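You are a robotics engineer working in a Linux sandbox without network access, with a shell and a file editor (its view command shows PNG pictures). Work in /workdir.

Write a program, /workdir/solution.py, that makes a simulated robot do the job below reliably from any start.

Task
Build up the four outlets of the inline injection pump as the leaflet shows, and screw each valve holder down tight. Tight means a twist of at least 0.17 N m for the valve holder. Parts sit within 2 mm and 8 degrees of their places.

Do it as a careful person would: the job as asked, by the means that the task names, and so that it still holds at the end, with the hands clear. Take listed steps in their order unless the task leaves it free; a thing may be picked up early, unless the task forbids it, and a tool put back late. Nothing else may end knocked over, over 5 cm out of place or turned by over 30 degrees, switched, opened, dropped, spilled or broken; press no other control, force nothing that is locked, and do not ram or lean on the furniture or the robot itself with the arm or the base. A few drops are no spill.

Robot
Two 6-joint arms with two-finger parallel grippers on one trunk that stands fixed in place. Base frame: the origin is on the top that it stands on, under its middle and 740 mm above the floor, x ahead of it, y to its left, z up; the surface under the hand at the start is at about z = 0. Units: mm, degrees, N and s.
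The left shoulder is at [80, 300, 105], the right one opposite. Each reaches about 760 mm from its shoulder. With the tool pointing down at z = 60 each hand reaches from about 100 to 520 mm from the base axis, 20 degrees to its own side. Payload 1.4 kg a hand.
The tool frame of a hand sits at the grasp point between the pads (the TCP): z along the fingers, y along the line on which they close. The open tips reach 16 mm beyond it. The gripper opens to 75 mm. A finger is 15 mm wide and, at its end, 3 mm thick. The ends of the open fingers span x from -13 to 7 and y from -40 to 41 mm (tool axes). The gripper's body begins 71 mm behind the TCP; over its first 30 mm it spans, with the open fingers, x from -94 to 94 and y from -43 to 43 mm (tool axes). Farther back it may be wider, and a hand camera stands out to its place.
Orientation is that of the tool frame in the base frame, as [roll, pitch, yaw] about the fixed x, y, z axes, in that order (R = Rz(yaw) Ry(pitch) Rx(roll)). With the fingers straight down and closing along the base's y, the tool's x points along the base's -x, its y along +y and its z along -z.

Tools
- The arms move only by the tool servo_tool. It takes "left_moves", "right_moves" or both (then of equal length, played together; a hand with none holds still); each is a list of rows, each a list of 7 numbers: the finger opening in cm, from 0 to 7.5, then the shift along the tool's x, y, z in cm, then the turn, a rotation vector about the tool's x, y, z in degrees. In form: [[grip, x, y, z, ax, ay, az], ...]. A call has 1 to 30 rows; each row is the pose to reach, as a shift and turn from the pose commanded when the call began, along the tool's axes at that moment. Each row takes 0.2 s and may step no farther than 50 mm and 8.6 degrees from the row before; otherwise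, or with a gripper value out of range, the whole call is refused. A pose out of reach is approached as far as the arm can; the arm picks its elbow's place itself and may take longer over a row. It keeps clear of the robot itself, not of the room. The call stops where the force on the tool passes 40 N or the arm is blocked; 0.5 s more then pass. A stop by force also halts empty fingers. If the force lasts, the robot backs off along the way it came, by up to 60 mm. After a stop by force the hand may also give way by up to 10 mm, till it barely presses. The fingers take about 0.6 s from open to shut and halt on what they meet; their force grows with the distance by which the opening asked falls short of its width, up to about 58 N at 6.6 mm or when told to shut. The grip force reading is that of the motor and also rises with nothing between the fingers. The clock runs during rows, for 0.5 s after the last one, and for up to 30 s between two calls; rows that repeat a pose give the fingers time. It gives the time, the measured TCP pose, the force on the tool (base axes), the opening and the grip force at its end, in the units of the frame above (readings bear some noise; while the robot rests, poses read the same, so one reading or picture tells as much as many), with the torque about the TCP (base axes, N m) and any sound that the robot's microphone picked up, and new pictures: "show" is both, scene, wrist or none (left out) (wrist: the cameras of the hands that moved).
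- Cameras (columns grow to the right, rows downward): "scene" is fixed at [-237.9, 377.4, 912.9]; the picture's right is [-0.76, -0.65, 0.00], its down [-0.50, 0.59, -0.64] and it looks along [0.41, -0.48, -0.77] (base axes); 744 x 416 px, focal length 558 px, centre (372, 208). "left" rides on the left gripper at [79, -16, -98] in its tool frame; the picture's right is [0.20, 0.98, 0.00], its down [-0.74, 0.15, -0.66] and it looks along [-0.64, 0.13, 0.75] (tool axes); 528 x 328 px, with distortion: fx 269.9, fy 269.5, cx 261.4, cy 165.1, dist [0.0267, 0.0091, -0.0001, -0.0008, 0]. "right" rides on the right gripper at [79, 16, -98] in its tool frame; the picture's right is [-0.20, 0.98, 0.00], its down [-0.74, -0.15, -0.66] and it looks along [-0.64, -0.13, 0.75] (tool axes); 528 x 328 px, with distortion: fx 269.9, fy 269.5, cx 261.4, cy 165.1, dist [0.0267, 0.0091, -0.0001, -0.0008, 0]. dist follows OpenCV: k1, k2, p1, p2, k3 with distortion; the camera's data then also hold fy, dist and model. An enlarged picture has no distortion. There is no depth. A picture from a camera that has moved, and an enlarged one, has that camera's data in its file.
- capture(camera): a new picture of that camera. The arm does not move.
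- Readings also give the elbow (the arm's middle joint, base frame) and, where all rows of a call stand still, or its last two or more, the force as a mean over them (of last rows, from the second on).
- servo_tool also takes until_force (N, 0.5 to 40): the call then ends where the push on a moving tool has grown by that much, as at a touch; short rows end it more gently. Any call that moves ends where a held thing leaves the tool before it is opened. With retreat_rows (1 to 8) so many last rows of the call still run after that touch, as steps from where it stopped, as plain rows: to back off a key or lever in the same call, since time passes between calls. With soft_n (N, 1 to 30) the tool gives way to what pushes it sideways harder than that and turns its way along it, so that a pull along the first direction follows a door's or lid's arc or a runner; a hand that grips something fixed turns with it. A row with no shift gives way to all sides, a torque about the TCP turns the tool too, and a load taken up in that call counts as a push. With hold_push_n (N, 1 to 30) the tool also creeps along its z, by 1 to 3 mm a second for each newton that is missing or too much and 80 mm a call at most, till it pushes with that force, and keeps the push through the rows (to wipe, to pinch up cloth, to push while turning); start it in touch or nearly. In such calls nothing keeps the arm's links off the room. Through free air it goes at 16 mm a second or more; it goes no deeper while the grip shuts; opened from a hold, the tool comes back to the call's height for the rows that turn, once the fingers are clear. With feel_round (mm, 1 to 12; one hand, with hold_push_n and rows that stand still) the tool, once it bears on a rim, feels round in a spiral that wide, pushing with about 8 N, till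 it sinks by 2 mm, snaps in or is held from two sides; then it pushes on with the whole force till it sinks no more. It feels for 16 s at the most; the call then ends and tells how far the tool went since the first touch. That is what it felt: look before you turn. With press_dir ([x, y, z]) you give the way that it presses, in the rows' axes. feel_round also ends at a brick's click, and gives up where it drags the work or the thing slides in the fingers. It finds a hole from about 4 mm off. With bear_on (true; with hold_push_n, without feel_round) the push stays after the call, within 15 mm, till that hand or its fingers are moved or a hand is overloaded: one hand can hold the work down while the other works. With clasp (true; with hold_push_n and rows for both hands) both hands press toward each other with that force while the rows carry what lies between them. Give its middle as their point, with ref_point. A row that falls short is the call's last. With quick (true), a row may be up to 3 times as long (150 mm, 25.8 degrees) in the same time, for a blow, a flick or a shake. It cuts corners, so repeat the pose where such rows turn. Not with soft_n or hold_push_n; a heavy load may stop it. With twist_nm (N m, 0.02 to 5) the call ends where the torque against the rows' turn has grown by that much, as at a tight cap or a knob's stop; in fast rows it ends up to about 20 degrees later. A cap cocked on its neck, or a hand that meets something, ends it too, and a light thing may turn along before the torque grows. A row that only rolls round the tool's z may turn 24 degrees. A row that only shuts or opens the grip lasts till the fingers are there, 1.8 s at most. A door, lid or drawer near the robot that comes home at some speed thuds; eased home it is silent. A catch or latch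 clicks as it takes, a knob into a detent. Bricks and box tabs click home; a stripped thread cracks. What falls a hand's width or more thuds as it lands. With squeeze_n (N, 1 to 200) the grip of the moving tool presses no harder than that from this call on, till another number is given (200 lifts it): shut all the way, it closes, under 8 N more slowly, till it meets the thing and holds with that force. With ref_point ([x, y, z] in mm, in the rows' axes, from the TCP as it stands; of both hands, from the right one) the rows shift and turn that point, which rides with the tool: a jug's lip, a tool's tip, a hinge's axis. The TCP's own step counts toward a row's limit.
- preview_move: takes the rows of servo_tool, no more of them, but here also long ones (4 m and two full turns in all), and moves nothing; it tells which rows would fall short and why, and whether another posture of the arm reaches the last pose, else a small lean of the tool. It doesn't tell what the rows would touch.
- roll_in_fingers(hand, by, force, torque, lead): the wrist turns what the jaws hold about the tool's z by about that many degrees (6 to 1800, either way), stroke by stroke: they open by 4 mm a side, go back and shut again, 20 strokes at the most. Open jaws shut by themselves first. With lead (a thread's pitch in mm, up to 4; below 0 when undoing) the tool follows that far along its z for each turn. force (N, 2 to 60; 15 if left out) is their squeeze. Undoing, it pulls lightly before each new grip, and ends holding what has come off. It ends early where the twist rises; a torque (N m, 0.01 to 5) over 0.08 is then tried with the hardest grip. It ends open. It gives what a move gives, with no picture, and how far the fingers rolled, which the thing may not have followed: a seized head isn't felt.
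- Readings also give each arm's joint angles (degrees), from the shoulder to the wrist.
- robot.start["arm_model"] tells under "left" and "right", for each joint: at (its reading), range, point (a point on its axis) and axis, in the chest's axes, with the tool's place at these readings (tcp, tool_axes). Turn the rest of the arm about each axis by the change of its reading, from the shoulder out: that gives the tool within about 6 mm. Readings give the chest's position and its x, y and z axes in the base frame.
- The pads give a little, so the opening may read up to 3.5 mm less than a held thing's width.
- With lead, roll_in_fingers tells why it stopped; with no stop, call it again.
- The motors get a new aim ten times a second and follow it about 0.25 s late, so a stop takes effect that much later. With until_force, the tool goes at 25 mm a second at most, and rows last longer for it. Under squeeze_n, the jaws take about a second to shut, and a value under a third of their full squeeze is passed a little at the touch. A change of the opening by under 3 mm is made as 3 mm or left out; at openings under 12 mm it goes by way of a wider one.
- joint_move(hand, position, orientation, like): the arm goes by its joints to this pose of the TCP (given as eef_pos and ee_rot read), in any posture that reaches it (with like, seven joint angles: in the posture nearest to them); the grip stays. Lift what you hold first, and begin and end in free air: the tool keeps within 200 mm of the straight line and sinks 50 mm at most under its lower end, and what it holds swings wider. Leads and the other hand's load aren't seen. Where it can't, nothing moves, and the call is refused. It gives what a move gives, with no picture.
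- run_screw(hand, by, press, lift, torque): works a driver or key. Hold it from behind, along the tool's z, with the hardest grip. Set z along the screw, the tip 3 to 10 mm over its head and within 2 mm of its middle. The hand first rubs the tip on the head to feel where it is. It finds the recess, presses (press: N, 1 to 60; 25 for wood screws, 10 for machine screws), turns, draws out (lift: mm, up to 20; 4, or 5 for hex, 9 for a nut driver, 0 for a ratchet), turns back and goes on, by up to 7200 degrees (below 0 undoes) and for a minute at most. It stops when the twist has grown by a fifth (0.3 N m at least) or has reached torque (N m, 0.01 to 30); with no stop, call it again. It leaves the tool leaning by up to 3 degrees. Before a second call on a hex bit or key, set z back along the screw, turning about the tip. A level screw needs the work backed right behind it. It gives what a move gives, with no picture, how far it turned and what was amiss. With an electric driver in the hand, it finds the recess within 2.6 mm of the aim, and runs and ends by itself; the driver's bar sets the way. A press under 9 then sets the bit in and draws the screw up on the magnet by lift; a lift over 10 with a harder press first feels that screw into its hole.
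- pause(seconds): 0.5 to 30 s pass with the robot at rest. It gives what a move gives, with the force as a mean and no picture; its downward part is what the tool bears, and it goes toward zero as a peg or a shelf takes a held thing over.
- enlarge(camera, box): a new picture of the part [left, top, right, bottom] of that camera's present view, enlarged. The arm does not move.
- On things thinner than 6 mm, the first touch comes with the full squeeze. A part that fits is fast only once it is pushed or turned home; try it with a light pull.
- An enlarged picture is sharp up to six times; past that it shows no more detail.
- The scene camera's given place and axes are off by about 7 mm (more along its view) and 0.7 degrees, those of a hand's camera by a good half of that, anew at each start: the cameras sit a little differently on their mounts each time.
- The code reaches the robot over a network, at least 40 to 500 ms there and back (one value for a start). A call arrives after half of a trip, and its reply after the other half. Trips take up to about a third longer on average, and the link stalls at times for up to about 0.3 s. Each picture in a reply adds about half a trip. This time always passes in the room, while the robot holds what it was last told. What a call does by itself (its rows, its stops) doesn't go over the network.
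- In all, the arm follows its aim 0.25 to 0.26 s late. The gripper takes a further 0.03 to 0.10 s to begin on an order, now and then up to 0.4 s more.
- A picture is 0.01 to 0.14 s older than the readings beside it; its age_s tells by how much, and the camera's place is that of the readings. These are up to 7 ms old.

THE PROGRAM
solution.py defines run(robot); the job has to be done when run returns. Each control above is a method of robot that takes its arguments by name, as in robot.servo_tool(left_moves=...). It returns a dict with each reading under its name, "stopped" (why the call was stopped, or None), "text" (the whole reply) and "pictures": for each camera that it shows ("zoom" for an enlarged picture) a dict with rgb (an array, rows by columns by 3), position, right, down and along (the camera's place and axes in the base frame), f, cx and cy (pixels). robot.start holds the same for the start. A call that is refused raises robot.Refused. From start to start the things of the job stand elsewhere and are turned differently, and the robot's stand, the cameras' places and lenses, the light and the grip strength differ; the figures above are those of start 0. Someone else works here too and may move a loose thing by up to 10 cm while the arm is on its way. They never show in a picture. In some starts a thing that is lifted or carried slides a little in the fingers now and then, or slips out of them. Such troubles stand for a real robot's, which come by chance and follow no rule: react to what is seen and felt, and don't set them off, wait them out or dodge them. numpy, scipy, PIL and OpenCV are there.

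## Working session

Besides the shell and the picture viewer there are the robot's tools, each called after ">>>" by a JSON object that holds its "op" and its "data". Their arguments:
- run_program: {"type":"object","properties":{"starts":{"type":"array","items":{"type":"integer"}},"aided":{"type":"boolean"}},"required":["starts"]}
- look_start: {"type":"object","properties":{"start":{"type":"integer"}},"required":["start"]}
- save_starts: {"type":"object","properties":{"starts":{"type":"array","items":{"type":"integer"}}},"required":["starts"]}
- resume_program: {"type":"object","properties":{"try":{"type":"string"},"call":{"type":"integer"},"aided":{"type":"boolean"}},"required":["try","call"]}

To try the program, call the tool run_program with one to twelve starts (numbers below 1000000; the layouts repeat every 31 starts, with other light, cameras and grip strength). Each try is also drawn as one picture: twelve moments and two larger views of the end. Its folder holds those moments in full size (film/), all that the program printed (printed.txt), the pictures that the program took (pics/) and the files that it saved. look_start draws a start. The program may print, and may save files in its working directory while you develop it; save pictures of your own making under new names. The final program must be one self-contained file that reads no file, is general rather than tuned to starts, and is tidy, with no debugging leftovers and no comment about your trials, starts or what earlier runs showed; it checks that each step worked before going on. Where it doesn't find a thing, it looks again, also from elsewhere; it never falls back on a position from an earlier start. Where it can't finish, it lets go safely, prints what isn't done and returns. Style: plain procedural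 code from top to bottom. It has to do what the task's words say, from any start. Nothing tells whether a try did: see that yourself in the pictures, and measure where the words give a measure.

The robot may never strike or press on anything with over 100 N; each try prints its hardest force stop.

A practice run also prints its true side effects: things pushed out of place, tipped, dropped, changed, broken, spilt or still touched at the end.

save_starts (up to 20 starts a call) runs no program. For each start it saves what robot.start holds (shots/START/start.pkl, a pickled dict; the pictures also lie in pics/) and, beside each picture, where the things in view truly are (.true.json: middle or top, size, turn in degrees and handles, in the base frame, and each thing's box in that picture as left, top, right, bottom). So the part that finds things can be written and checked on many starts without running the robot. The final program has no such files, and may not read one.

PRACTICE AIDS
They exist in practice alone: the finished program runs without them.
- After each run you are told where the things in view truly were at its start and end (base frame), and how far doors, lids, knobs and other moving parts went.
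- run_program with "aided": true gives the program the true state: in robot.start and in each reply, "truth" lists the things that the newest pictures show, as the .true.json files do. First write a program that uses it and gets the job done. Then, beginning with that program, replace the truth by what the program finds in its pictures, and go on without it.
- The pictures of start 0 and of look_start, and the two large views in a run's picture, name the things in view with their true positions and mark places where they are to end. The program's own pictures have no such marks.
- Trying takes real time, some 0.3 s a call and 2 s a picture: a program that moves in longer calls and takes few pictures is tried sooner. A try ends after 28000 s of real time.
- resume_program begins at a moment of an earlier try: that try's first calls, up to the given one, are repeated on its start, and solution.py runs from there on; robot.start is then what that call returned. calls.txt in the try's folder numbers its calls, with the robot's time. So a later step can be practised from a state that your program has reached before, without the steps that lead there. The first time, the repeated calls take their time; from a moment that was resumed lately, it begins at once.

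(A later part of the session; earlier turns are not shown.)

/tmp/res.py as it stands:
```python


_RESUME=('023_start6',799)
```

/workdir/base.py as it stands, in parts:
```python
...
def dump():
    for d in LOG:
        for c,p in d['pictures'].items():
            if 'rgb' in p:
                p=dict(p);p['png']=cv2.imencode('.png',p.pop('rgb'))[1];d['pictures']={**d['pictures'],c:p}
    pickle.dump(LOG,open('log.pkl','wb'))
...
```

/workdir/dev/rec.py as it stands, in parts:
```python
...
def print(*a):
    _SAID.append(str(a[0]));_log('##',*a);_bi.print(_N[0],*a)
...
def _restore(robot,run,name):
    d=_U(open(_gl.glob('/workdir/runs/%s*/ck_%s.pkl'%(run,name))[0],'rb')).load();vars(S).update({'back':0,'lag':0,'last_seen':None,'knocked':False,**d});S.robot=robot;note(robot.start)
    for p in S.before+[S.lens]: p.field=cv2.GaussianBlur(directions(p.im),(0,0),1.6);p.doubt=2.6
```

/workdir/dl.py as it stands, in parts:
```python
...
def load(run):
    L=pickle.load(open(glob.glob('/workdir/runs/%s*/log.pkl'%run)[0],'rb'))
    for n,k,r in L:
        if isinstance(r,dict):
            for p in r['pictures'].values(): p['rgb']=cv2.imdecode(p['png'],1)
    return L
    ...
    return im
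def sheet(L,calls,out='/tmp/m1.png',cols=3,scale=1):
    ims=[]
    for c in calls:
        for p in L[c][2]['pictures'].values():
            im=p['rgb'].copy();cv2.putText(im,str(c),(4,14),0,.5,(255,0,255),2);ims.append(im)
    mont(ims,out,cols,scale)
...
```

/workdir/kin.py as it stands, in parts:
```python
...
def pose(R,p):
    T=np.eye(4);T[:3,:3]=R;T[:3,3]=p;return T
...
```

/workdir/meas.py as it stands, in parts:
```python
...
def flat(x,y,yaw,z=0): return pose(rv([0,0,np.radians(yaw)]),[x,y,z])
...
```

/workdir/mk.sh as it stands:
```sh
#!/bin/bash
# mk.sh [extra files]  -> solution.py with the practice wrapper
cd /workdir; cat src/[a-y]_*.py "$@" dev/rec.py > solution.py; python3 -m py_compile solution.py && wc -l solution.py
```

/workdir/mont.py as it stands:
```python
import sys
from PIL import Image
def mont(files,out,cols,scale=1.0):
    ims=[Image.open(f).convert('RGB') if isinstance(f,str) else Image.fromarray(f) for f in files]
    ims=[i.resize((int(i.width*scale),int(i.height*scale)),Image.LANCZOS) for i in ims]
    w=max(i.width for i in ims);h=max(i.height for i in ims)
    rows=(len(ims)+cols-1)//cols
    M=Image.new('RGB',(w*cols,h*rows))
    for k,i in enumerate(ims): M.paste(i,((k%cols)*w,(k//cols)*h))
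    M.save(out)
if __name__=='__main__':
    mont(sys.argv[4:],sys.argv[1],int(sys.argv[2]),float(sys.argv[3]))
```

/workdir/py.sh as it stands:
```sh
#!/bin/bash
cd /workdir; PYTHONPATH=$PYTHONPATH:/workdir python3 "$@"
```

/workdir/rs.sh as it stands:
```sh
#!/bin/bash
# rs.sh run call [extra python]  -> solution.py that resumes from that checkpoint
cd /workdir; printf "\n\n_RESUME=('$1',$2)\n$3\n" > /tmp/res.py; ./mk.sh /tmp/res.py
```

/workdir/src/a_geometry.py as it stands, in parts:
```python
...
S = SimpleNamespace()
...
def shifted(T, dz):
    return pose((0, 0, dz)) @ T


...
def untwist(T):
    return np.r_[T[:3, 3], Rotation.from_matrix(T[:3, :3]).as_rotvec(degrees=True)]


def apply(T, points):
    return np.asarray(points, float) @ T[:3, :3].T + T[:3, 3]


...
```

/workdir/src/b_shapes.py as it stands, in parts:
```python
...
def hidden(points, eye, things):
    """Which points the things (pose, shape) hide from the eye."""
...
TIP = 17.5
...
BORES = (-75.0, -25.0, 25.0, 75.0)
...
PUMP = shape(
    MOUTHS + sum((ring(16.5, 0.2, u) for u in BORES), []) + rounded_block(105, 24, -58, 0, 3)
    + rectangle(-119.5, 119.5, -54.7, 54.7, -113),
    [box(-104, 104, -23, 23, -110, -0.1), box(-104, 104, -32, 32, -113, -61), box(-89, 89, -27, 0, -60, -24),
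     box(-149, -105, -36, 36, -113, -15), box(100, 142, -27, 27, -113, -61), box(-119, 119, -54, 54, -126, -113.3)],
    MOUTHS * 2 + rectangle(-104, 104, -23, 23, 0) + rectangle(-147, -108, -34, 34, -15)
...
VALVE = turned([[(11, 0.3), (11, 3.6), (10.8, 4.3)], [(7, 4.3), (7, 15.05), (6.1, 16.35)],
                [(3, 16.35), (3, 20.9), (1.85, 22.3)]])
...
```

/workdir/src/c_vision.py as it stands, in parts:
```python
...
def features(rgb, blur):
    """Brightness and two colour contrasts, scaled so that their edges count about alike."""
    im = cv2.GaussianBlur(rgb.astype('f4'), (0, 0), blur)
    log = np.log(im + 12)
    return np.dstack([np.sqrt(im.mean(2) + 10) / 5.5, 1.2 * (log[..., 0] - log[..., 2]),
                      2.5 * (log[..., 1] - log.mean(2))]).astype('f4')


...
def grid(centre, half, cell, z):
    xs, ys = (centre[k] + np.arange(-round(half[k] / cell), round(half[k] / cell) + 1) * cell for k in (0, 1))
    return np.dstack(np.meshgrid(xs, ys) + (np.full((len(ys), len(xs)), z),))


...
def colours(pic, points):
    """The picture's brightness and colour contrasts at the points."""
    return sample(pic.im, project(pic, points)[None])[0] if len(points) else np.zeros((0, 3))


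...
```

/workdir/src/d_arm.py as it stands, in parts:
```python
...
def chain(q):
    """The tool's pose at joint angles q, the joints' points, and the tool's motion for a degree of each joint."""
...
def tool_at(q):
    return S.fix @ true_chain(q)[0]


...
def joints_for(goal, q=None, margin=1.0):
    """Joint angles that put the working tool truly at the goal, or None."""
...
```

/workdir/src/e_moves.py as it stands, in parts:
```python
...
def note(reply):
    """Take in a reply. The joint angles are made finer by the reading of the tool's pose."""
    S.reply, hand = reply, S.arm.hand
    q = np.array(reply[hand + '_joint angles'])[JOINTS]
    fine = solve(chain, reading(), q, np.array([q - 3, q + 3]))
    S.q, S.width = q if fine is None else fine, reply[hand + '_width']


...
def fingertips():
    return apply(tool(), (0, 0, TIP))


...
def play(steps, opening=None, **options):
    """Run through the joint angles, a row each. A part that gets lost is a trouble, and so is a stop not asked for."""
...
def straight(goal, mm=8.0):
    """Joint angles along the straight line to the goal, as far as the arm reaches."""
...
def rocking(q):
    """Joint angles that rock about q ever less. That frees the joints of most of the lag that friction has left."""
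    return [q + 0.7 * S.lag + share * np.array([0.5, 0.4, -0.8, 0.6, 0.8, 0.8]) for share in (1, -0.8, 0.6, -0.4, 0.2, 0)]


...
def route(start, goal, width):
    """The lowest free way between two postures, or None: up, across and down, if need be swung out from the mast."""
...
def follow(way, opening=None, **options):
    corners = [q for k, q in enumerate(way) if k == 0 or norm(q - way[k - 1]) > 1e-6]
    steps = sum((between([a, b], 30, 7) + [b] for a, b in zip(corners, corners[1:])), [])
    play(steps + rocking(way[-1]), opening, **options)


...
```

```bash
cd /workdir && cat > t18.py <<'EOF'
from dl import *
for f in sorted(glob.glob('keep/w_*.pkl')):
    d=pickle.load(open(f,'rb'));p=d['pic'];p.im=features(p.rgb,0.8);B=d['pump']@flat(BORES[d['i']],0,0);eye=p.camera[:3,3]
    places=apply(B,grid((0,0),(17,17),0.5,0).reshape(-1,3));red=colours(p,places)[:,1]-d['beige'][1]
    hi=np.percentile(red,97);cop=red>max(0.3,0.7*hi)
    out=[]
    zs=np.arange(-7,12,1.5)
    for z in zs:
        q=eye+(places-eye)*(B[2,3]+z-eye[2])/(B[2,3]-eye[2])
        r=norm(q[:,:2]-B[:2,3],axis=1)
        m=(7.45<r)&(r<11.1)&~hidden(q,eye,[(d['pump'],PUMP),(B@flat(0,0,-12.7),VALVE)])
        out.append((m&cop).sum()/(m|cop).sum())
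    out=np.array(out);k=out.argmax();e=apply(inv(B),eye)
    print(f[7:-4].ljust(10),round(np.degrees(np.arctan2(norm(e[:2]),e[2]))),'z',zs[k],round(hi,2),(out*100).astype(int))
EOF
./py.sh t18.py; ls runs/027_start11 | tr '\n' ' '; sed -n 1,60p runs/027_start11/detail.txt
```

```text
0_0        10 z -7.0 0.7 [74 70 66 63 60 58 52 46 40 36 31 28 25]
0_1        20 z -7.0 0.74 [66 65 60 54 49 45 38 31 24 20 16 14 11]
0_2        21 z -7.0 0.68 [68 68 61 53 47 43 35 27 21 17 15 13 11]
0tapped_0  10 z -7.0 0.69 [73 68 64 61 58 56 50 44 38 34 29 26 24]
0tapped_1  20 z -7.0 0.75 [66 65 60 54 48 45 38 31 24 20 16 14 12]
0tapped_2  21 z -7.0 0.68 [68 68 61 53 47 43 35 27 21 17 15 13 12]
1_0        10 z -5.5 0.68 [83 87 85 81 78 75 70 63 57 50 45 40 35]
1_1        20 z -7.0 0.75 [67 58 50 44 40 36 31 24 20 17 14 13 11]
1_2        21 z -7.0 0.67 [70 66 59 53 47 44 37 30 23 20 17 15 13]
1tapped_0  10 z -5.5 0.68 [82 85 82 79 76 74 69 62 56 49 44 38 33]
1tapped_1  20 z -7.0 0.75 [67 58 50 44 40 36 30 24 20 17 15 13 12]
1tapped_2  21 z -7.0 0.67 [69 66 59 53 48 45 38 30 24 20 17 15 13]
2_0        10 z -1.0 0.74 [64 69 73 78 82 82 82 77 71 65 59 53 48]
2_1        20 z -1.0 0.81 [45 54 61 66 70 69 64 55 44 36 30 25 20]
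2_2        21 z -1.0 0.78 [38 47 53 58 59 58 56 52 47 40 34 28 23]
3_0        10 z -7.0 0.56 [80 80 76 72 70 68 62 56 50 45 39 34 30]
3_1        20 z -7.0 0.74 [71 61 54 47 43 39 33 26 20 17 15 13 11]
3_2        22 z -5.5 0.67 [71 71 64 56 51 47 40 32 25 19 17 14 13]
calls.txt ck_105.pkl ck_118.pkl ck_120.pkl ck_155.pkl ck_191.pkl ck_223.pkl ck_247.pkl ck_277.pkl ck_309.pkl ck_337.pkl ck_373.pkl ck_412.pkl ck_467.pkl ck_523.pkl ck_552.pkl ck_576.pkl ck_600.pkl ck_631.pkl ck_632.pkl ck_655.pkl ck_656.pkl ck_657.pkl ck_658.pkl ck_659.pkl ck_69.pkl ck_e41.pkl ck_e47.pkl ck_e54.pkl ck_e61.pkl ck_e624.pkl detail.txt film film.png log.pkl pics printed.txt solution.py w_0_0.pkl w_0_1.pkl w_0_2.pkl w_0tapped_0.pkl w_0tapped_1.pkl w_0tapped_2.pkl w_1_0.pkl w_1_1.pkl w_1_2.pkl w_1tapped_0.pkl w_1tapped_1.pkl w_1tapped_2.pkl w_2_0.pkl w_2_1.pkl w_2_2.pkl w_3_0.pkl w_3_1.pkl w_3_2.pkl   26      locate parts board 3 [-0.1  0.5 -0.1  0.1 -0.  -0.1] 0.73 2485
  26      locate parts board 3 [-0.2 -0.6 -0.1 -0.3 -0.1 -0.1] 0.79 2200
  26      locate parts board 3 [ 0.6  0.1  0.1 -0.2  0.  -0. ] 0.7 2173
  26      locate parts board 3 [ 1.2  0.  -0.2 -0.2  0.   0. ] 0.75 2222
  26      locate pump 3 [-0.1  3.6  0.7  1.1  0.4  0. ] 0.75 332
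  26      locate pump 3 [-0.2 -0.5 -0.5 -0.1  0.2  0. ] 0.81 297
  26      locate pump 3 [-0.5 -0.2 -0.5  0.   0.1 -0.2] 0.93 339
  26      locate parts board 3 [-1.5  0.4 -0.4  0.1  0.3 -0. ] 0.66 2073
  26      locate pump 3 [-0.9  0.2  1.7  0.3 -0.1  0.3] 0.73 296
  26      locate parts board 3 [ 0.6 -0.9  1.5 -0.3 -0.5  0.1] 0.63 1543
  41 ck
  41   examine [ 140. -220.    8.]
  47     identify valve holder (140.2 -218.3 -0.5 lean 1 head -3) 0.74 cpu 2.3
  47 examined [ 140. -220.    8.] ('valve holder', '(140.2 -218.3 -0.5 lean 1 head -3)', None)
  47 ck
  47   examine [ 150. -325.   26.]
  54     identify valve holder (142.7 -327.2 0.1 lean 1 head 33) 0.72 cpu 2.2
  54 examined [ 150. -325.   26.] ('valve holder', '(142.7 -327.2 0.1 lean 1 head 33)', None)
  54 ck
  54   examine [ 120. -175.    8.]
  61     identify valve holder (118.6 -174.4 0.5 lean 1 head 13) 0.74 cpu 2.5
  61 examined [ 120. -175.    8.] ('valve holder', '(118.6 -174.4 0.5 lean 1 head 13)', None)
  61 ck
  61   examine [105. -90.  26.]
  69     identify valve holder (102.2 -92.9 0.9 lean 1 head 32) 0.75 cpu 2.5
  69 examined [105. -90.  26.] ('valve holder', '(102.2 -92.9 0.9 lean 1 head 32)', None)
  69   searched 15 cpu 20.6 missing []
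  69 survey [ 2.  -1.1  0.7 -1.   1.  -2.1 -0.   0.1 -0.   0.4  0.6  0.  -0.6 -0.   0.2  0.1 -0.1 -0.  -1.2 -0.6 -0.1] (224.9 -185.9 125.9 lean 0 head -88) (289.7 86.9 -0.2 lean 0 head -97) cpu 47
  69 ck
  69 PLAN pump barrel bore 3 (231.8 172.2 11.8 lean 0 head -97) ('tilt', 16, 'yaw', 170, 22) cpu 7.1
  73     watch [ 0.   0.3  0.   0.2 -0.   0.1] 0.75 288 err [ -6.5  -1.2 -20.4   0.6  -0.7   0.1]
  76     watch [-0.3 -0.5  0.   0.3  0.1 -9. ] 0.8 286 err [-1.5 -2.1 -0.4 -0.1  0.3  0.4]
  78     watch [-0.1 -0.1  0.   0.2 -0.  -4.2] 0.82 282 err [ 1.3 -1.9  0.7  0.1  0.3 -0. ]
  80     watch [-0.1 -0.1  0.   0.1  0.   1.8] 0.86 284 err [-1.1 -0.1 -2.8 -0.  -0.4 -0.2]
  82     watch [-0.1 -0.1  0.   0.   0.   0.4] 0.85 282 err [-0.3 -0.7 -0.2  0.3 -0.1  0.3]
  84     watch [-0.7 -0.5 -0.  -0.2  0.  -0.7] 0.1 190 err [ 0.2 -0.4 -0.5  0.4  0.1  0.4]
  85   taken [-0.4  1.1 -0.4  0.1  0.1 -0.2] 21.3
  89     HOLD CHANGED [ 0.7 -0.1  3.3  1.1  0.3  0.2] [ 0.5 -0.4 -1.   0.1 -0.1 -0. ] 0.18
  91     foot [0.6 0.2 1.7] held [-0.1 -0.1  0.   0.1 -0.1 -0. ] 0.74 [-0.6, -0.3, 0.0] 21.3
  93     foot [ 0.1 -1.7 -4.2] held [-0.2 -0.1  0.1  0.1 -0.  -0.1] 0.7 [0.1, -0.4, 0.7] 21.3
  95     foot [  0.4   0.9 -19.5] held [-0.5 -0.   0.3  0.2  0.  -0. ] 0.66 [0.2, -0.1, -1.1] 21.3
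  97     foot [  0.1   0.8 -19.8] held [-0.5 -0.   0.3  0.1  0.  -0. ] 0.66 [-1.1, 0.0, -0.8] 21.3
  99     foot [  0.2  -0.3 -26.5] held [-0.5 -0.   0.3 -0.1 -0.1 -0.1] 0.64 [-0.2, 0.8, -1.1] 21.3
 105     sits [-0.1 -0.2 -0.8  0.1  0.5 -0. ] 0.88 158
 105   SITS pump barrel 3 clock 282.5
 105 ck
 105 PLAN pump barrel bore 2 (275.8 167.4 12.0 lean 0 head -97) ('tilt', 20, 'yaw', 160, 22) cpu 9.8
 109     watch [ 0.   0.1  0.   0.4 -0.1 -0.1] 0.86 286 err [ -7.4  -1.  -17.7   0.5   0.    0.1]
 112     watch [-0.  -0.   0.   0.1 -0.   0.2] 0.8 276 err [-1.   0.9 -0.6 -0.  -0.2 -0.2]
 114     watch [-0.  -0.   0.   0.1 -0.   0.7] 0.78 276 err [ 0.2  0.8  0.8  0.1  0.  -0.1]
 116     watch [-0.  -0.   0.  -0.   0.   0.2] 0.76 274 err [ 2.9 -0.3  2.6  0.1  0.4  0. ]
 118     watch [-0.   0.   0.   0.   0.   0.3] 0.81 278 err [-3.6  0.3 -3.2  0.  -0.8 -0.2]
 118 ## Trouble: the fingers did not get round a pump barrel.
 118 ck
 118 RECOVER [277. 172.  55.]
 120 ck
 120 PLAN pump barrel bore 2 (275.7 167.7 12.1 lean 0 head -95) ('tilt', 20, 'yaw', 160, 22) cpu 9.3
 123     watch [ 0.   0.   0.   0.1 -0.   0.1] 0.87 286 err [ -7.    0.4 -18.2   0.    0.4  -0.1]
 126     watch [-0.  -0.1  0.  -0.1  0.   0.4] 0.8 276 err [ 0.8  0.9  1.1  0.   0.2 -0. ]
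 128     watch [-0.  -0.   0.  -0.1  0.   0.3] 0.79 276 err [-2.  -1.3 -1.8  0.1 -0.5  0. ]
```

```bash
cd /workdir && cat > /tmp/x.py <<'EOF'
def _resumed():
    rng=np.random.default_rng(0);res={}
    P=np.array([0.5,0.4,-0.8,0.6,0.8,0.8])
    for name,q0 in (('far',np.array([63.,40,52,62,89,3])),('mid',np.array([0.,15,85,70,90,10]))):
        if name=='far': follow(route(S.q,q0,75),75)
        else: follow([S.q,np.array([50.,10,80,60,90,3]),np.array([0.,10,75,60,90,3]),np.array([0.,5,75,70,90,10])]);q0=S.q.copy()
        G0=tool_at(q0);print(name,G0[:3,3].round())
        for rep in range(6):
            for how in ('rock','plain','big','bigplain'):
                goal=pose(rng.uniform(-3,3,3))@G0
                play(straight(shifted(goal,5)))
                q=joints_for(goal,S.q,0.0);E=[]
                for n in range(4):
                    if how=='rock' or how=='plain' and n==0: play(straight(goal,6)[:-1]+rocking(q))
                    elif how=='big' or n==0: play(straight(goal,6)[:-1]+[q+0.7*S.lag+s*P for s in (-1.3,1.15,-1,0.85,-0.7,0.55,-0.4,0.25,-0.1,0)])
                    else: play([q,q])
                    E.append(norm(fingertips()-apply(goal,(0,0,TIP))))
                res.setdefault((name,how),[]).append(E)
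    for k,v in res.items(): print(k,np.sqrt(np.mean(np.square(v),0)).round(2),np.round(v,1).tolist())
EOF
./rs.sh 027_start11 69 "$(cat /tmp/x.py)"; sed -i "s/vars(S).update({'back':0,/vars(S).update({'in_vain':[],'at_first':[],'back':0,/" dev/rec.py; ./rs.sh 027_start11 69 "$(cat /tmp/x.py)"
```

```text
2036 solution.py
2036 solution.py
```

>>> {"op": "resume_program", "data": {"try": "027_start11", "call": 69}}

```text
start 11: the program ran to its end; ended at 641 s after 243 calls; force stops 0; side effects: none; picture: runs/028_start11/film.png
truly, at the start (base frame, mm): pump barrel middle [243.0, 167.0, 36.0], turned -98.0 degrees; delivery valve middle [235.0, 112.0, 23.0], turned -98.0 degrees; copper washer middle [227.0, 60.0, 21.0], turned -98.0 degrees; valve spring middle [220.0, 11.0, 22.0], turned -98.0 degrees; pump barrel middle [288.0, 161.0, 36.0], turned -98.0 degrees; delivery valve middle [279.0, 105.0, 23.0], turned -98.0 degrees; copper washer middle [272.0, 54.0, 21.0], turned -98.0 degrees; valve spring middle [265.0, 4.0, 22.0], turned -98.0 degrees; pump barrel middle [332.0, 154.0, 36.0], turned -98.0 degrees; delivery valve middle [324.0, 99.0, 23.0], turned -98.0 degrees; copper washer middle [316.0, 47.0, 21.0], turned -98.0 degrees; valve spring middle [309.0, -2.0, 22.0], turned -98.0 degrees; pump barrel middle [377.0, 148.0, 36.0], turned -98.0 degrees; delivery valve middle [368.0, 92.0, 23.0], turned -98.0 degrees; copper washer middle [361.0, 41.0, 21.0], turned -98.0 degrees; valve spring middle [354.0, -9.0, 22.0], turned -98.0 degrees
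truly, at the end (base frame, mm): pump barrel middle [243.0, 167.0, 36.0], turned -98.0 degrees; delivery valve middle [235.0, 112.0, 23.0], turned -98.0 degrees; copper washer middle [227.0, 60.0, 21.0], turned -98.0 degrees; valve spring middle [220.0, 11.0, 22.0], turned -98.0 degrees; pump barrel middle [288.0, 161.0, 36.0], turned -98.0 degrees; delivery valve middle [279.0, 105.0, 23.0], turned -98.0 degrees; copper washer middle [272.0, 54.0, 21.0], turned -98.0 degrees; valve spring middle [265.0, 4.0, 22.0], turned -98.0 degrees; pump barrel middle [332.0, 154.0, 36.0], turned -98.0 degrees; delivery valve middle [324.0, 99.0, 23.0], turned -98.0 degrees; copper washer middle [316.0, 47.0, 21.0], turned -98.0 degrees; valve spring middle [309.0, -2.0, 22.0], turned -98.0 degrees; pump barrel middle [377.0, 148.0, 36.0], turned -98.0 degrees; delivery valve middle [368.0, 92.0, 23.0], turned -98.0 degrees; copper washer middle [361.0, 41.0, 21.0], turned -98.0 degrees; valve spring middle [354.0, -9.0, 22.0], turned -98.0 degrees
71 far [272. 158. 121.]
192 mid [ 415. -282.  241.]
312 ('far', 'rock') [1.84 2.52 2.34 2.12] [[2.5, 1.5, 2.2, 0.5], [1.5, 1.6, 0.5, 4.0], [0.6, 3.9, 1.7, 0.6], [0.7, 1.9, 4.2, 1.0], [0.9, 0.7, 2.2, 1.8], [3.2, 3.8, 1.5, 2.5]]
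312 ('far', 'plain') [1.61 1.94 0.91 2.74] [[2.8, 1.4, 1.1, 2.8], [1.0, 3.2, 1.0, 4.3], [1.6, 0.8, 0.8, 1.9], [0.7, 0.7, 0.6, 2.0], [1.3, 2.7, 1.0, 3.3], [1.3, 1.5, 0.8, 0.7]]
312 ('far', 'big') [1.23 1.52 2.21 2.09] [[0.6, 1.2, 3.4, 3.2], [1.4, 0.6, 1.1, 0.8], [1.4, 1.4, 2.6, 0.7], [0.8, 2.2, 2.5, 2.9], [1.6, 2.2, 1.1, 2.0], [1.3, 0.4, 1.4, 1.6]]
312 ('far', 'bigplain') [1.04 1.61 1.6  1.11] [[0.9, 0.8, 1.0, 1.1], [1.4, 2.8, 2.3, 1.4], [1.2, 1.3, 0.9, 1.4], [1.1, 1.5, 0.6, 0.8], [0.8, 0.8, 0.8, 1.1], [0.7, 1.6, 2.7, 0.4]]
312 ('mid', 'rock') [0.97 0.94 1.11 0.72] [[1.1, 1.1, 0.6, 0.4], [1.0, 1.6, 0.5, 0.6], [0.4, 0.6, 1.2, 0.9], [1.0, 0.2, 0.1, 0.4], [1.1, 0.5, 1.8, 1.1], [1.1, 1.0, 1.4, 0.7]]
312 ('mid', 'plain') [1.11 0.54 0.61 1.43] [[1.2, 0.3, 0.3, 0.6], [0.8, 0.2, 0.2, 1.6], [0.7, 0.4, 1.1, 1.3], [1.4, 0.5, 0.3, 0.5], [1.4, 0.7, 0.6, 1.2], [0.9, 0.9, 0.5, 2.4]]
312 ('mid', 'big') [0.91 0.93 1.06 1.05] [[1.9, 0.7, 0.8, 0.9], [0.2, 1.3, 0.6, 1.9], [0.4, 0.7, 1.3, 1.0], [0.4, 0.4, 1.2, 0.4], [0.8, 1.0, 1.5, 0.3], [0.6, 1.2, 0.6, 1.0]]
312 ('mid', 'bigplain') [0.81 0.9  0.65 0.63] [[1.3, 1.6, 0.9, 0.9], [0.7, 0.3, 0.9, 0.6], [0.2, 0.1, 0.2, 1.0], [0.6, 0.5, 0.3, 0.1], [0.6, 1.2, 0.5, 0.2], [0.9, 0.7, 0.7, 0.4]]
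312 clock 641.0 pics 1 real s 264 cpu 4
```

```bash
cd /workdir && cat > /tmp/x.py <<'EOF'
def _resumed():
    rng=np.random.default_rng(1);res={}
    P=np.array([0.5,0.4,-0.8,0.6,0.8,0.8])
    follow(route(S.q,np.array([63.,40,52,62,89,3]),75),75)
    C=[chain(S.q-S.lag)[0]]
    def go(qs):
        rows=[]
        for q in qs:
            d=untwist(inv(C[0])@chain(q)[0]);rows.append(np.r_[7.5,d[:3]/10,d[3:]].tolist())
        note(S.robot.servo_tool(right_moves=rows));C[0]=chain(qs[-1])[0]
    def dec(a,n): return [a*(-1)**k*(1-k/(n-1)) for k in range(n)]
    pats={'r6':[s*P for s in dec(1,6)],'r10':[s*P for s in dec(-1.3,10)],'r10s':[s*P for s in dec(-0.9,10)],'r16':[s*P for s in dec(-1.2,16)],
          'slow':[s*P for s in np.repeat(dec(-0.8,6),2)],'none':[0*P]*2}
    q0=np.array([63.,40,52,62,89,3]);G0=tool_at(q0)
    for rep in range(9):
        for how,pat in pats.items():
            goal=pose(rng.uniform(-3,3,3))@G0
            q=joints_for(goal,S.q,0.0);up=joints_for(shifted(goal,5),q,0.0);E=[]
            go([(up+S.q)/2,up])
            for n in range(2):
                go([q+d for d in pat]);E.append(np.r_[fingertips()-apply(goal,(0,0,TIP)),S.q-q])
            res.setdefault(how,[]).append(E)
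    _pk.dump(res,open('res.pkl','wb'))
    for k,v in res.items():
        v=np.array(v)
        for n in range(2): print(k,n,'mean',v[:,n].mean(0).round(2),'sd',v[:,n].std(0).round(2),'rms',norm(v[:,n,:3].std(0)).round(2))
EOF
./rs.sh 027_start11 69 "$(cat /tmp/x.py)"
```

```text
2043 solution.py
```

>>> {"op": "resume_program", "data": {"try": "027_start11", "call": 69}}

```text
start 11: the program ran to its end; ended at 563 s after 164 calls; force stops 0; side effects: none; picture: runs/029_start11/film.png
truly, at the start (base frame, mm): pump barrel middle [243.0, 167.0, 36.0], turned -98.0 degrees; delivery valve middle [235.0, 112.0, 23.0], turned -98.0 degrees; copper washer middle [227.0, 60.0, 21.0], turned -98.0 degrees; valve spring middle [220.0, 11.0, 22.0], turned -98.0 degrees; pump barrel middle [288.0, 161.0, 36.0], turned -98.0 degrees; delivery valve middle [279.0, 105.0, 23.0], turned -98.0 degrees; copper washer middle [272.0, 54.0, 21.0], turned -98.0 degrees; valve spring middle [265.0, 4.0, 22.0], turned -98.0 degrees; pump barrel middle [332.0, 154.0, 36.0], turned -98.0 degrees; delivery valve middle [324.0, 99.0, 23.0], turned -98.0 degrees; copper washer middle [316.0, 47.0, 21.0], turned -98.0 degrees; valve spring middle [309.0, -2.0, 22.0], turned -98.0 degrees; pump barrel middle [377.0, 148.0, 36.0], turned -98.0 degrees; delivery valve middle [368.0, 92.0, 23.0], turned -98.0 degrees; copper washer middle [361.0, 41.0, 21.0], turned -98.0 degrees; valve spring middle [354.0, -9.0, 22.0], turned -98.0 degrees
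truly, at the end (base frame, mm): pump barrel middle [243.0, 167.0, 36.0], turned -98.0 degrees; delivery valve middle [235.0, 112.0, 23.0], turned -98.0 degrees; copper washer middle [227.0, 60.0, 21.0], turned -98.0 degrees; valve spring middle [220.0, 11.0, 22.0], turned -98.0 degrees; pump barrel middle [288.0, 161.0, 36.0], turned -98.0 degrees; delivery valve middle [279.0, 105.0, 23.0], turned -98.0 degrees; copper washer middle [272.0, 54.0, 21.0], turned -98.0 degrees; valve spring middle [265.0, 4.0, 22.0], turned -98.0 degrees; pump barrel middle [332.0, 154.0, 36.0], turned -98.0 degrees; delivery valve middle [324.0, 99.0, 23.0], turned -98.0 degrees; copper washer middle [316.0, 47.0, 21.0], turned -98.0 degrees; valve spring middle [309.0, -2.0, 22.0], turned -98.0 degrees; pump barrel middle [377.0, 148.0, 36.0], turned -98.0 degrees; delivery valve middle [368.0, 92.0, 23.0], turned -98.0 degrees; copper washer middle [361.0, 41.0, 21.0], turned -98.0 degrees; valve spring middle [354.0, -9.0, 22.0], turned -98.0 degrees
233 r6 0 mean [ 3.82 -0.58  1.97 -0.28  0.11 -0.57  0.21  0.37 -0.08] sd [0.79 1.06 1.39 0.1  0.15 0.29 0.17 0.07 0.11] rms 1.91
233 r6 1 mean [ 3.6  -0.74  1.9  -0.25 -0.   -0.35  0.08  0.39 -0.11] sd [0.76 0.55 0.87 0.09 0.16 0.38 0.24 0.1  0.11] rms 1.28
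233 r10 0 mean [ 3.73 -1.1   1.45 -0.31 -0.06 -0.17 -0.    0.3  -0.16] sd [0.74 0.74 0.97 0.09 0.13 0.28 0.13 0.05 0.11] rms 1.43
233 r10 1 mean [ 4.04 -0.73  2.   -0.33 -0.06 -0.25 -0.04  0.29 -0.13] sd [0.87 0.49 1.04 0.11 0.1  0.19 0.09 0.1  0.07] rms 1.44
233 r10s 0 mean [ 3.76 -1.3   1.43 -0.31 -0.02 -0.24  0.1   0.35 -0.13] sd [0.75 0.97 0.97 0.11 0.22 0.48 0.25 0.07 0.14] rms 1.56
233 r10s 1 mean [ 3.67 -1.14  1.28 -0.32 -0.1  -0.05 -0.08  0.27 -0.19] sd [0.72 0.56 0.79 0.1  0.09 0.21 0.13 0.08 0.13] rms 1.21
233 r16 0 mean [ 3.64 -1.05  1.5  -0.29 -0.07 -0.16 -0.01  0.32 -0.14] sd [0.6  0.73 0.97 0.07 0.23 0.39 0.21 0.05 0.05] rms 1.36
233 r16 1 mean [ 3.8  -1.22  1.87 -0.29 -0.15 -0.09 -0.05  0.38 -0.19] sd [0.66 0.94 1.09 0.09 0.08 0.33 0.14 0.05 0.11] rms 1.58
233 slow 0 mean [ 4.   -0.89  1.82 -0.35 -0.02 -0.3   0.04  0.23 -0.19] sd [0.63 0.79 1.05 0.07 0.23 0.36 0.22 0.03 0.07] rms 1.46
233 slow 1 mean [ 3.99 -0.84  1.6  -0.33 -0.03 -0.22 -0.04  0.3  -0.12] sd [0.75 0.9  1.2  0.09 0.15 0.27 0.15 0.07 0.09] rms 1.67
233 none 0 mean [ 3.43 -1.57  1.05 -0.3   0.14 -0.49  0.39  0.32 -0.1 ] sd [0.92 0.5  1.08 0.12 0.12 0.25 0.19 0.17 0.25] rms 1.5
233 none 1 mean [ 3.41 -1.61  0.92 -0.3   0.15 -0.49  0.39  0.31 -0.11] sd [0.94 0.48 1.13 0.12 0.11 0.25 0.19 0.16 0.24] rms 1.55
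233 clock 562.5 pics 1 real s 229 cpu 2
```

```bash
cd /workdir && rm -rf runs/028_start11/ck_* runs/029_start11/ck_*; awk '$1>=520' runs/027_start11/detail.txt | cut -c1-200
```

```text
 523   SITS copper washer 0 clock 1092.8
 523 ck
 523 PLAN valve spring bore 3 (211.8 14.6 12.1 lean 0 head -97) ('tilt', 4, 'yaw', 160, 11.5) cpu 0.8
 526     watch [ 0.2  0.1 -0.   0.2 -0.2 -0.1] 0.79 196 err [ -3.3   0.3 -49.2   0.2  -0.3   0.3]
 529     watch [ 0.1 -0.  -0.   0.1 -0.2 -0.2] 0.68 196 err [-0.7  0.3  1.6  0.1  0.2 -0.2]
 531     watch [ 0.1 -0.  -0.   0.1 -0.1 -1. ] 0.7 196 err [ 0.4 -0.5  1.9 -0.   0.4 -0.1]
 533     watch [ 0.1  0.  -0.   0.2 -0.1  1.1] 0.69 196 err [-0.1 -0.6  1.3  0.3  0.3 -0.5]
 535     watch [ 0.1 -0.  -0.   0.2 -0.3  5.9] 0.69 198 err [ 1.1 -0.   0.7  0.   0.2 -0. ]
 537     watch [ 0.2  0.1 -0.   0.1 -0.2 -0.7] 0.56 88 err [-0.1 -0.2 -0.8  0.3  0.4  5.8]
 538   taken [ 0.3  0.3 -0.8 -0.2 -0.5  5.1] 10.4
 544     foot [-0.3  0.  11.9] held [ 0.4 -0.2 -0.6 -0.6  0.5  0.1] 0.46 [0.2, -0.2, 0.1] 10.4
 546     foot [-0.5  0.1  6.4] held [ 0.6 -0.  -0.7  0.2 -0.3 -0. ] 0.46 [0.1, 0.1, 0.2] 10.4
 552     sits [ 0.5  0.5  2.2  0.2 -0.6  0. ] 0.74 194
 552   SITS valve spring 3 clock 1142.3
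 552 ck
 552 PLAN valve spring bore 2 (255.5 10.1 12.2 lean 0 head -96) ('tilt', 4, 'yaw', 140, 11.5) cpu 0.8
 555     watch [-0.   0.  -0.   0.2 -0.1  0. ] 0.81 196 err [ -3.7   0.2 -50.6  -0.2  -0.1   0.1]
 558     watch [ 0.1  0.  -0.  -0.  -0.1 -0.1] 0.71 196 err [ 0.1 -0.2  0.2 -0.1 -0.1  0.1]
 560     watch [ 0.6 -0.7 -0.   0.  -0.1 -0. ] 0.53 102 err [-1.1 -0.  -0.2 -0.3 -0.1 -0. ]
 561   taken [-1.2 -0.1 -0.3 -0.4 -0.  -0.1] 10.9
 566     foot [ 0.1  1.  12.6] held [ 0.3 -0.1 -0.4  0.2  0.1 -0. ] 0.57 [0.9, 0.7, 0.7] 10.9
 568     foot [ 0.2  0.7 11.9] held [ 0.3 -0.1 -0.5  0.2  0.2 -0. ] 0.54 [0.7, -0.5, -0.6] 10.9
 570     foot [0.2 0.2 7. ] held [ 0.3 -0.1 -0.5  0.   0.2  0. ] 0.55 [0.9, 0.0, 0.5] 10.9
 576     sits [-0.1  0.6  3.2  1.2 -2.3  0. ] 0.73 194
 576   SITS valve spring 2 clock 1184.5
 576 ck
 576 PLAN valve spring bore 1 (300.2 5.0 12.2 lean 0 head -96) ('tilt', 4, 'yaw', 140, 11.5) cpu 1.0
 579     watch [ 0.   0.  -0.   0.2  0.   0.1] 0.87 196 err [ -2.7   1.3 -50.5   0.1   0.1   0.1]
 582     watch [ 0.  0. -0. -0. -0. -0.] 0.81 196 err [-1.1 -0.4 -0.6  0.2 -0.5  0.3]
 584     watch [ 0.1  0.1 -0.  -0.  -0.1  0. ] 0.78 196 err [ 0.1  0.1  0.2  0.1 -0.1  0.2]
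 586     watch [ 0.4 -0.4 -0.   0.   0.   0. ] 0.73 96 err [ 0.2  0.1  0.3  0.1 -0.2  0.2]
 587   taken [ 0.2 -0.   0.3  0.1  0.2  0.2] 10.9
 592     foot [ 0.5  0.2 13. ] held [-0.1 -0.1 -0.2  0.1  0.1  0. ] 0.42 [1.0, -0.3, 0.4] 10.9
 594     foot [0.3 0.4 6.8] held [ 0.  -0.1 -0.3  0.2  0.4  0. ] 0.52 [1.5, -0.2, 0.1] 10.9
 600     sits [-0.7 -0.4  2.4 -0.5  2.7 -0. ] 0.64 196
 600   SITS valve spring 1 clock 1227.1
 600 ck
 600 PLAN valve spring bore 0 (345.0 -0.2 12.2 lean 0 head -96) ('tilt', 4, 'yaw', 150, 11.5) cpu 1.0
 603     watch [ 0.1  0.  -0.   0.  -0.1  0. ] 0.88 198 err [ -4.5  -0.8 -51.3   0.6  -0.2   0. ]
 606     watch [ 0.1  0.1 -0.   0.1 -0.1  0. ] 0.76 196 err [ 0.1 -0.8 -0.6 -0.2 -0.3 -0.1]
 608     watch [-0.4  0.4 -0.   0.   0.   0.1] 0.71 88 err [ 0.3 -0.3 -0.1 -0.2 -0.3  0.1]
 609   taken [ 0.3 -0.1 -0.1 -0.2  0.4  0.2] 10.4
 614     HOLD CHANGED [ 1.9  0.2 -2.9  1.2  5.3  1.1] [-0.2 -0.2  0.1  0.4  0.   0. ] 0.4
 614     foot [-0.8  1.7  9.6] held [-0.2 -0.2  0.1  0.4  0.   0. ] 0.4 [-0.1, -0.9, -0.6] 10.4
 616     foot [-0.4 -0.2 12.1] held [ 0.4 -0.1 -0.2  0.1  1.9 -0. ] 0.57 [1.0, 0.6, 0.9] 10.4
 618     HOLD CHANGED [-1.2 -0.6  0.2 -0.2  3.7  0. ] [-0.4 -0.5  0.2 -0.2  3.7  0. ] 0.6
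 618     foot [ 1.5 -1.8  6.4] held [-0.4 -0.5  0.2 -0.2  3.7  0. ] 0.6 [-0.5, 0.2, 3.5] 10.4
 624     sits [-0.5  0.4  1.5  1.3  1.7 -0. ] 0.56 194
 624   NOT SITTING valve spring 0 clock 1270.2
 624 ck
 624   examine [ 220. -111.  126.]
 631     identify valve spring (198.6 -131.1 131.9 lean 90 head 29) 0.53 cpu 2.0
 631 ## examined [ 220. -111.  126.] ('valve spring', '(198.6 -131.1 131.9 lean 90 head 29)', None)
 631 ## Trouble: a valve spring does not sit in bore 1.
 631 ck
 631 RECOVER [252. -51. 192.]
 632 ck
 632 PLAN valve spring bore 0 (198.6 -131.1 131.9 lean 90 head 29) ('tilt', -30, 'yaw', -180, 11.5) cpu 3.2
 635     watch [ 3.6  1.5 -1.7 -0.1  0.1 -0.6] 0.78 178 err [-14.6  -0.4  -8.3   0.    0.   -0. ]
 638     watch [ 0.7  1.1  0.4  0.  -0.1  3.3] 0.72 144 err [-1.2  0.3  0.9 -0.1 -0.3  0.3]
 640     watch [-1.2 -1.   0.   0.  -0.   0. ] 0.64 56 err [-0.2  0.5  0.1  2.8 -0.3  1.9]
 641   taken [-0.2  0.6  1.8  3.4  0.3  0.3] 10.4
 647     foot [ 0.2  0.3 11.9] held [-0.2 -0.4  0.6 -0.1  0.7 -0. ] 0.62 [-0.2, 0.5, -0.3] 10.4
 649     foot [ 0.1 -0.7  6.6] held [-0.3 -0.3  0.7 -0.3  1.3 -0. ] 0.61 [-0.1, -0.8, 0.1] 10.4
 655     sits [-0.6  0.2  1.5  0.6  2.   0. ] 0.6 194
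 655   SITS valve spring 0 clock 1330.8
 655 ck
 655 PLAN valve holder bore 3 (140.5 -327.4 0.0 lean 1 head 33) ('tilt', -36, 'yaw', -120, 22) cpu 1.9
 655 ## Trouble: there is no free way.
 655 ck
 655 RECOVER [ 275. -121.  175.]
 656 ck
 656 PLAN valve holder bore 3 (140.5 -327.4 0.0 lean 1 head 33) ('tilt', -42, 'yaw', -120, 22) cpu 1.8
 656 ## Trouble: there is no free way.
 656 ck
 656 RECOVER [ 275. -121.  191.]
 657 ck
 657 PLAN valve holder bore 3 (140.5 -327.4 0.0 lean 1 head 33) ('tilt', -30, 'yaw', -120, 22) cpu 2.1
 657 ## Trouble: there is no free way.
 657 ck
 657 RECOVER [ 275. -121.  205.]
 658 ck
 658 PLAN valve holder bore 3 (140.5 -327.4 0.0 lean 1 head 33) ('tilt', -30, 'yaw', -120, 22) cpu 2.1
 658 ## Trouble: there is no free way.
 658 ck
 658 RECOVER [ 275. -121.  220.]
 659 ck
 659 PLAN valve holder bore 3 (140.5 -327.4 0.0 lean 1 head 33) ('tilt', -30, 'yaw', -120, 22) cpu 1.9
 659 ## Trouble: there is no free way.
 659 ck
 659 RECOVER [ 275. -121.  235.]
 659 ## dev limit
 659 ## clock 1357.0 pics 430 real s 1299 cpu 221
```

```bash
cd /workdir && cat > t20.py <<'EOF'
from dl import *
L=load('027_start11')
ims=[]
for c in range(604,620):
    for n,p in L[c][2]['pictures'].items():
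        if n=='zoom':
            im=p['rgb'].copy();cv2.putText(im,str(c),(4,14),0,.5,(255,0,255),2);ims.append(im)
for c in (544,592):
    im=L[c][2]['pictures']['zoom']['rgb'].copy();cv2.putText(im,str(c),(4,14),0,.5,(255,0,255),2);ims.append(im)
print(len(ims),ims[0].shape)
mont(ims,'/tmp/m1.png',3,1)
EOF
./py.sh t20.py
```

```text
8 (328, 528, 3)
```

View /tmp/m1.png

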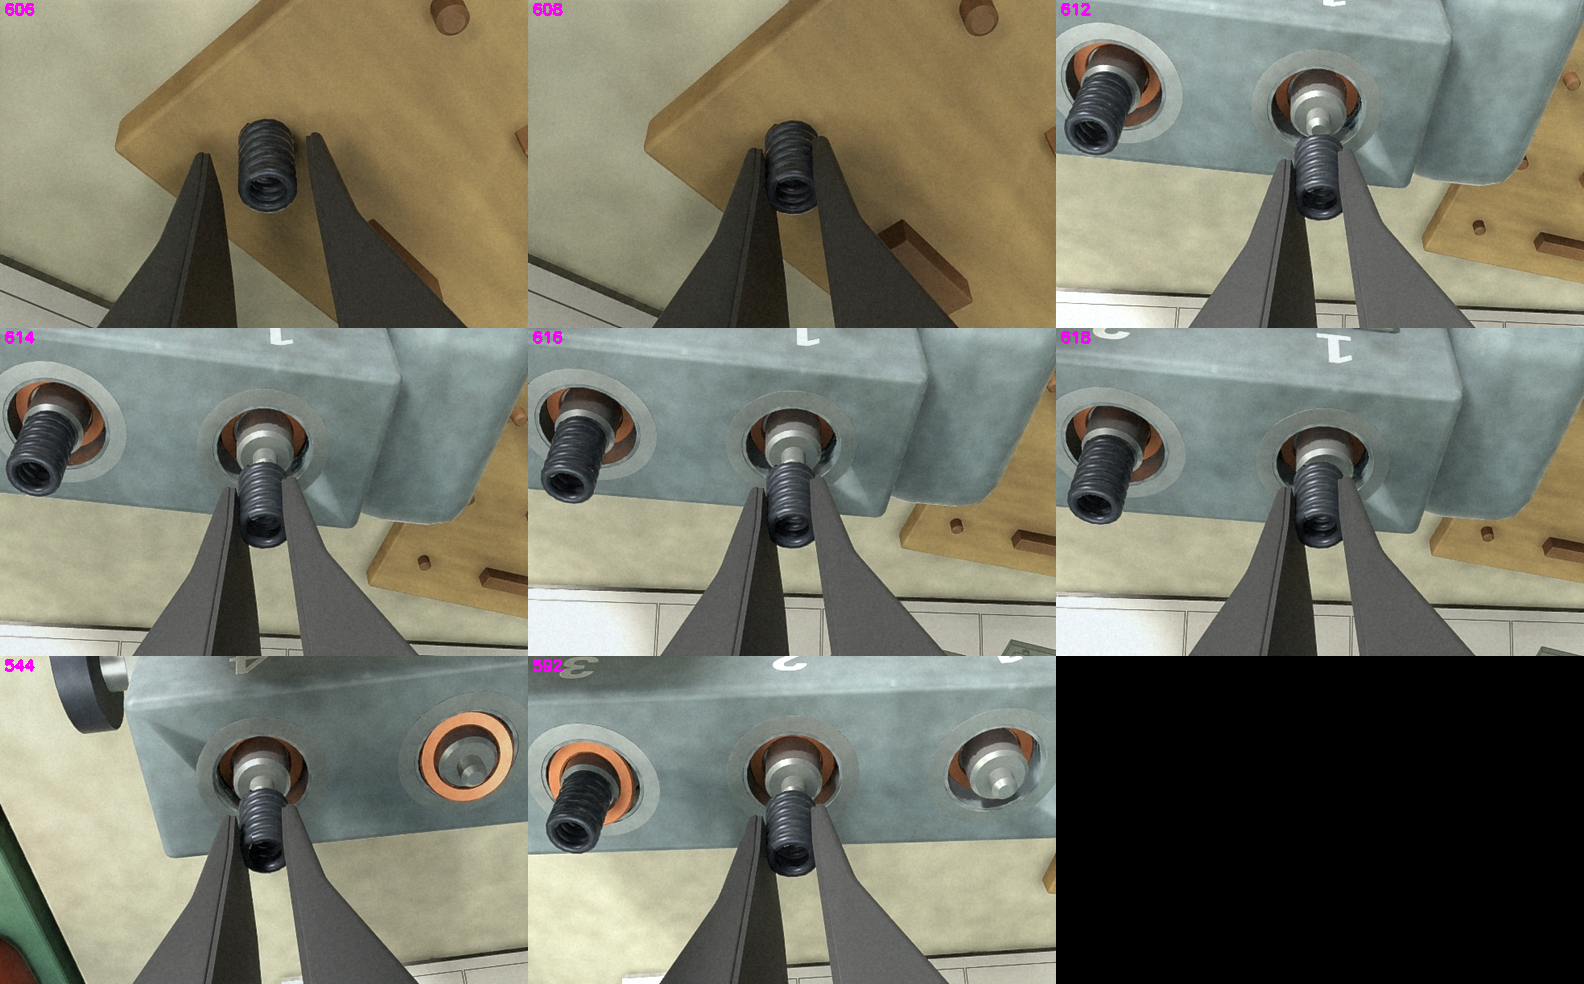

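```bash
cd /workdir && for f in runs/*/detail.txt; do awk -v f=$f '/PLAN/{k=$3" "$4} /taken/{t=$0} /HOLD CHANGED/{print f, k, $0; getline; print "      next:", $0}' $f; done | cut -c1-210
```

```text
runs/022_start6/detail.txt pump barrel  190     HOLD CHANGED [-1.  -0.1 -3.3 -0.2  1.2 -0.3] [-0.9  0.  -0.6 -0.2 -1.4 -0. ] 0.39
      next:  192     foot [-0.4 -0.4  2.8] held [-0.  0.  0.  0.  0. -0.] 0.78 [-1.1, 0.9, -1.8] 21.0
runs/024_start6/detail.txt valve holder  907     HOLD CHANGED [ 1.1 -0.6 -0.9 -0.8 -0.2 -0.1] [ 1.  -0.2 -0.9 -0.8 -0.2 -0.1] 0.77
      next:  907     foot [ 0.5  1.7 -0.7] held [ 1.  -0.2 -0.9 -0.8 -0.2 -0.1] 0.77 [0.6, -1.5, 0.2] 21.7
runs/025_start1/detail.txt pump barrel  135     HOLD CHANGED [-1.7 -0.3  0.6 -0.4  1.3 -0. ] [-0.7  0.1  0.5 -0.4  1.3 -0. ] 0.72
      next:  135     foot [ 0.  -1.8 -3.3] held [-0.7  0.1  0.5 -0.4  1.3 -0. ] 0.72 [-0.1, -1.0, 1.0] 21.1
runs/025_start1/detail.txt pump barrel  165     HOLD CHANGED [-1.3 -0.1 -0.  -0.2  1.7 -0. ] [ 0.   0.  -0.  -0.2  1.7 -0. ] 0.86
      next:  168 ck
runs/025_start1/detail.txt pump barrel  229     HOLD CHANGED [-1.3 -0.2  0.5 -0.4  1.  -0. ] [-0.6  0.1  0.5 -0.4  1.  -0. ] 0.69
      next:  229     foot [-0.2 -1.6 -3.5] held [-0.6  0.1  0.5 -0.4  1.  -0. ] 0.69 [0.9, -0.7, -1.0] 21.1
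runs/025_start1/detail.txt delivery valve  343     HOLD CHANGED [-0.8  0.1  1.3 -0.2 -0.  -0. ] [-0.8  0.2  1.3 -0.2 -0.  -0. ] 0.67
      next:  345     foot [-0.8  0.3  1.7] held [-0.3  0.1  0.6 -0.2 -0.2 -0. ] 0.72 [-1.0, 0.1, -0.3] 12.8
runs/026_start0/detail.txt pump barrel  209     HOLD CHANGED [-1.2  0.1  1.1  0.   0.8 -0. ] [-0.6  0.1  1.1  0.   0.8 -0. ] 0.8
      next:  209     foot [ -1.6  -0.1 -19. ] held [-0.6  0.1  1.1  0.   0.8 -0. ] 0.8 [0.6, 0.7, -0.7] 21.0
runs/026_start0/detail.txt delivery valve  291     HOLD CHANGED [ 0.7 -0.3  2.3 -0.6  0.2  0.2] [ 0.2 -0.1 -0.4 -0.7 -1.8  0. ] 0.35
      next:  293     foot [ 0.8 -0.4  2.7] held [ 0.   0.   0.   0.3 -0.2 -0. ] 0.55 [-0.2, -1.0, -0.8] 12.6
runs/026_start1/detail.txt pump barrel  124     HOLD CHANGED [ 2.  -0.2 -0.3 -0.2 -2.5  0. ] [ 0.2 -0.1 -0.3 -0.2 -2.5  0. ] 0.76
      next:  126     foot [1.9 0.4 3.4] held [ 0.1 -0.  -0.1  0.1 -0.1 -0. ] 0.75 [0.7, 0.3, -0.1] 20.9
runs/026_start1/detail.txt pump barrel  162     HOLD CHANGED [-0.8 -0.9  0.2 -1.1  0.8  0. ] [-0.2 -0.1  0.2 -1.1  0.8  0. ] 0.71
      next:  162     foot [ 0.5 -1.2  2.8] held [-0.2 -0.1  0.2 -1.1  0.8  0. ] 0.71 [-0.7, 1.0, -0.3] 21.1
runs/026_start1/detail.txt copper washer  433     HOLD CHANGED [-0.1 -0.2  0.1  0.6 -3.1 -0.1] [-0.1 -0.2  0.1  0.6 -3.1 -0.1] 0.93
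      next:  433     foot [ 0.5 -0.1  1.2] held [-0.1 -0.2  0.1  0.6 -3.1 -0.1] 0.93 [1.5, -1.2, 0.0] 20.9
runs/026_start2/detail.txt delivery valve  365     HOLD CHANGED [-0.7  0.1  1.3 -0.3 -0.3  0. ] [-0.8  0.1  1.3 -0.3 -0.3  0. ] 0.59
      next:  365     foot [-1.  -0.2  3.4] held [-0.8  0.1  1.3 -0.3 -0.3  0. ] 0.59 [0.3, 1.0, 0.2] 12.5
runs/027_start11/detail.txt pump barrel   89     HOLD CHANGED [ 0.7 -0.1  3.3  1.1  0.3  0.2] [ 0.5 -0.4 -1.   0.1 -0.1 -0. ] 0.18
      next:   91     foot [0.6 0.2 1.7] held [-0.1 -0.1  0.   0.1 -0.1 -0. ] 0.74 [-0.6, -0.3, 0.0] 21.3
runs/027_start11/detail.txt valve spring  614     HOLD CHANGED [ 1.9  0.2 -2.9  1.2  5.3  1.1] [-0.2 -0.2  0.1  0.4  0.   0. ] 0.4
      next:  614     foot [-0.8  1.7  9.6] held [-0.2 -0.2  0.1  0.4  0.   0. ] 0.4 [-0.1, -0.9, -0.6] 10.4
runs/027_start11/detail.txt valve spring  618     HOLD CHANGED [-1.2 -0.6  0.2 -0.2  3.7  0. ] [-0.4 -0.5  0.2 -0.2  3.7  0. ] 0.6
      next:  618     foot [ 1.5 -1.8  6.4] held [-0.4 -0.5  0.2 -0.2  3.7  0. ] 0.6 [-0.5, 0.2, 3.5] 10.4
runs/027_start3/detail.txt pump barrel  156     HOLD CHANGED [-1.4 -0.7  0.4 -1.   1.2  0. ] [-0.5  0.1  0.4 -1.   1.2  0. ] 0.75
      next:  156     foot [ 0.2 -1.7 -3.7] held [-0.5  0.1  0.4 -1.   1.2  0. ] 0.75 [0.7, -0.8, -0.3] 21.1
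runs/027_start3/detail.txt copper washer 1069     HOLD CHANGED [-5.3 -0.3 -2.1  0.2 -0.8  0.1] [-0.5  0.  -0.2 -0.2 -0.3  0. ] 0.26
      next: 1072 ck
runs/027_start3/detail.txt copper washer 1097     HOLD CHANGED [-4.5 -0.4  0.3  0.3 -1.  -0.5] [ 0.2  0.  -0.2 -0.1  1.3  0. ] 0.43
      next: 1100 ck
runs/027_start3/detail.txt copper washer 1736     HOLD CHANGED [-3.7 -0.4 -1.2 -0.4 -1.6  0. ] [ 0.  -0.2 -0.2  0.   2.2 -0. ] 0.46
      next: 1739 ck
runs/027_start3/detail.txt copper washer 2865     HOLD CHANGED [-3.9 -0.7 -0.5  0.1 -1.9 -0.2] [ 0.3  0.1 -0.3 -0.   0.3  0. ] 0.43
      next: 2868 ck
runs/027_start3/detail.txt copper washer 2920     HOLD CHANGED [ 4.3 -0.3 -0.2 -0.1 -0.2  1. ] [ 0.  -0.1 -0.2 -0.2  1.1  0. ] 0.37
      next: 2923 ck
runs/027_start3/detail.txt copper washer 3055     HOLD CHANGED [-3.9 -0.5 -0.8 -0.2  0.8  3.2] [ 0.1 -0.  -0.1 -0.1  1.4 -0. ] 0.42
      next: 3058 ck
```

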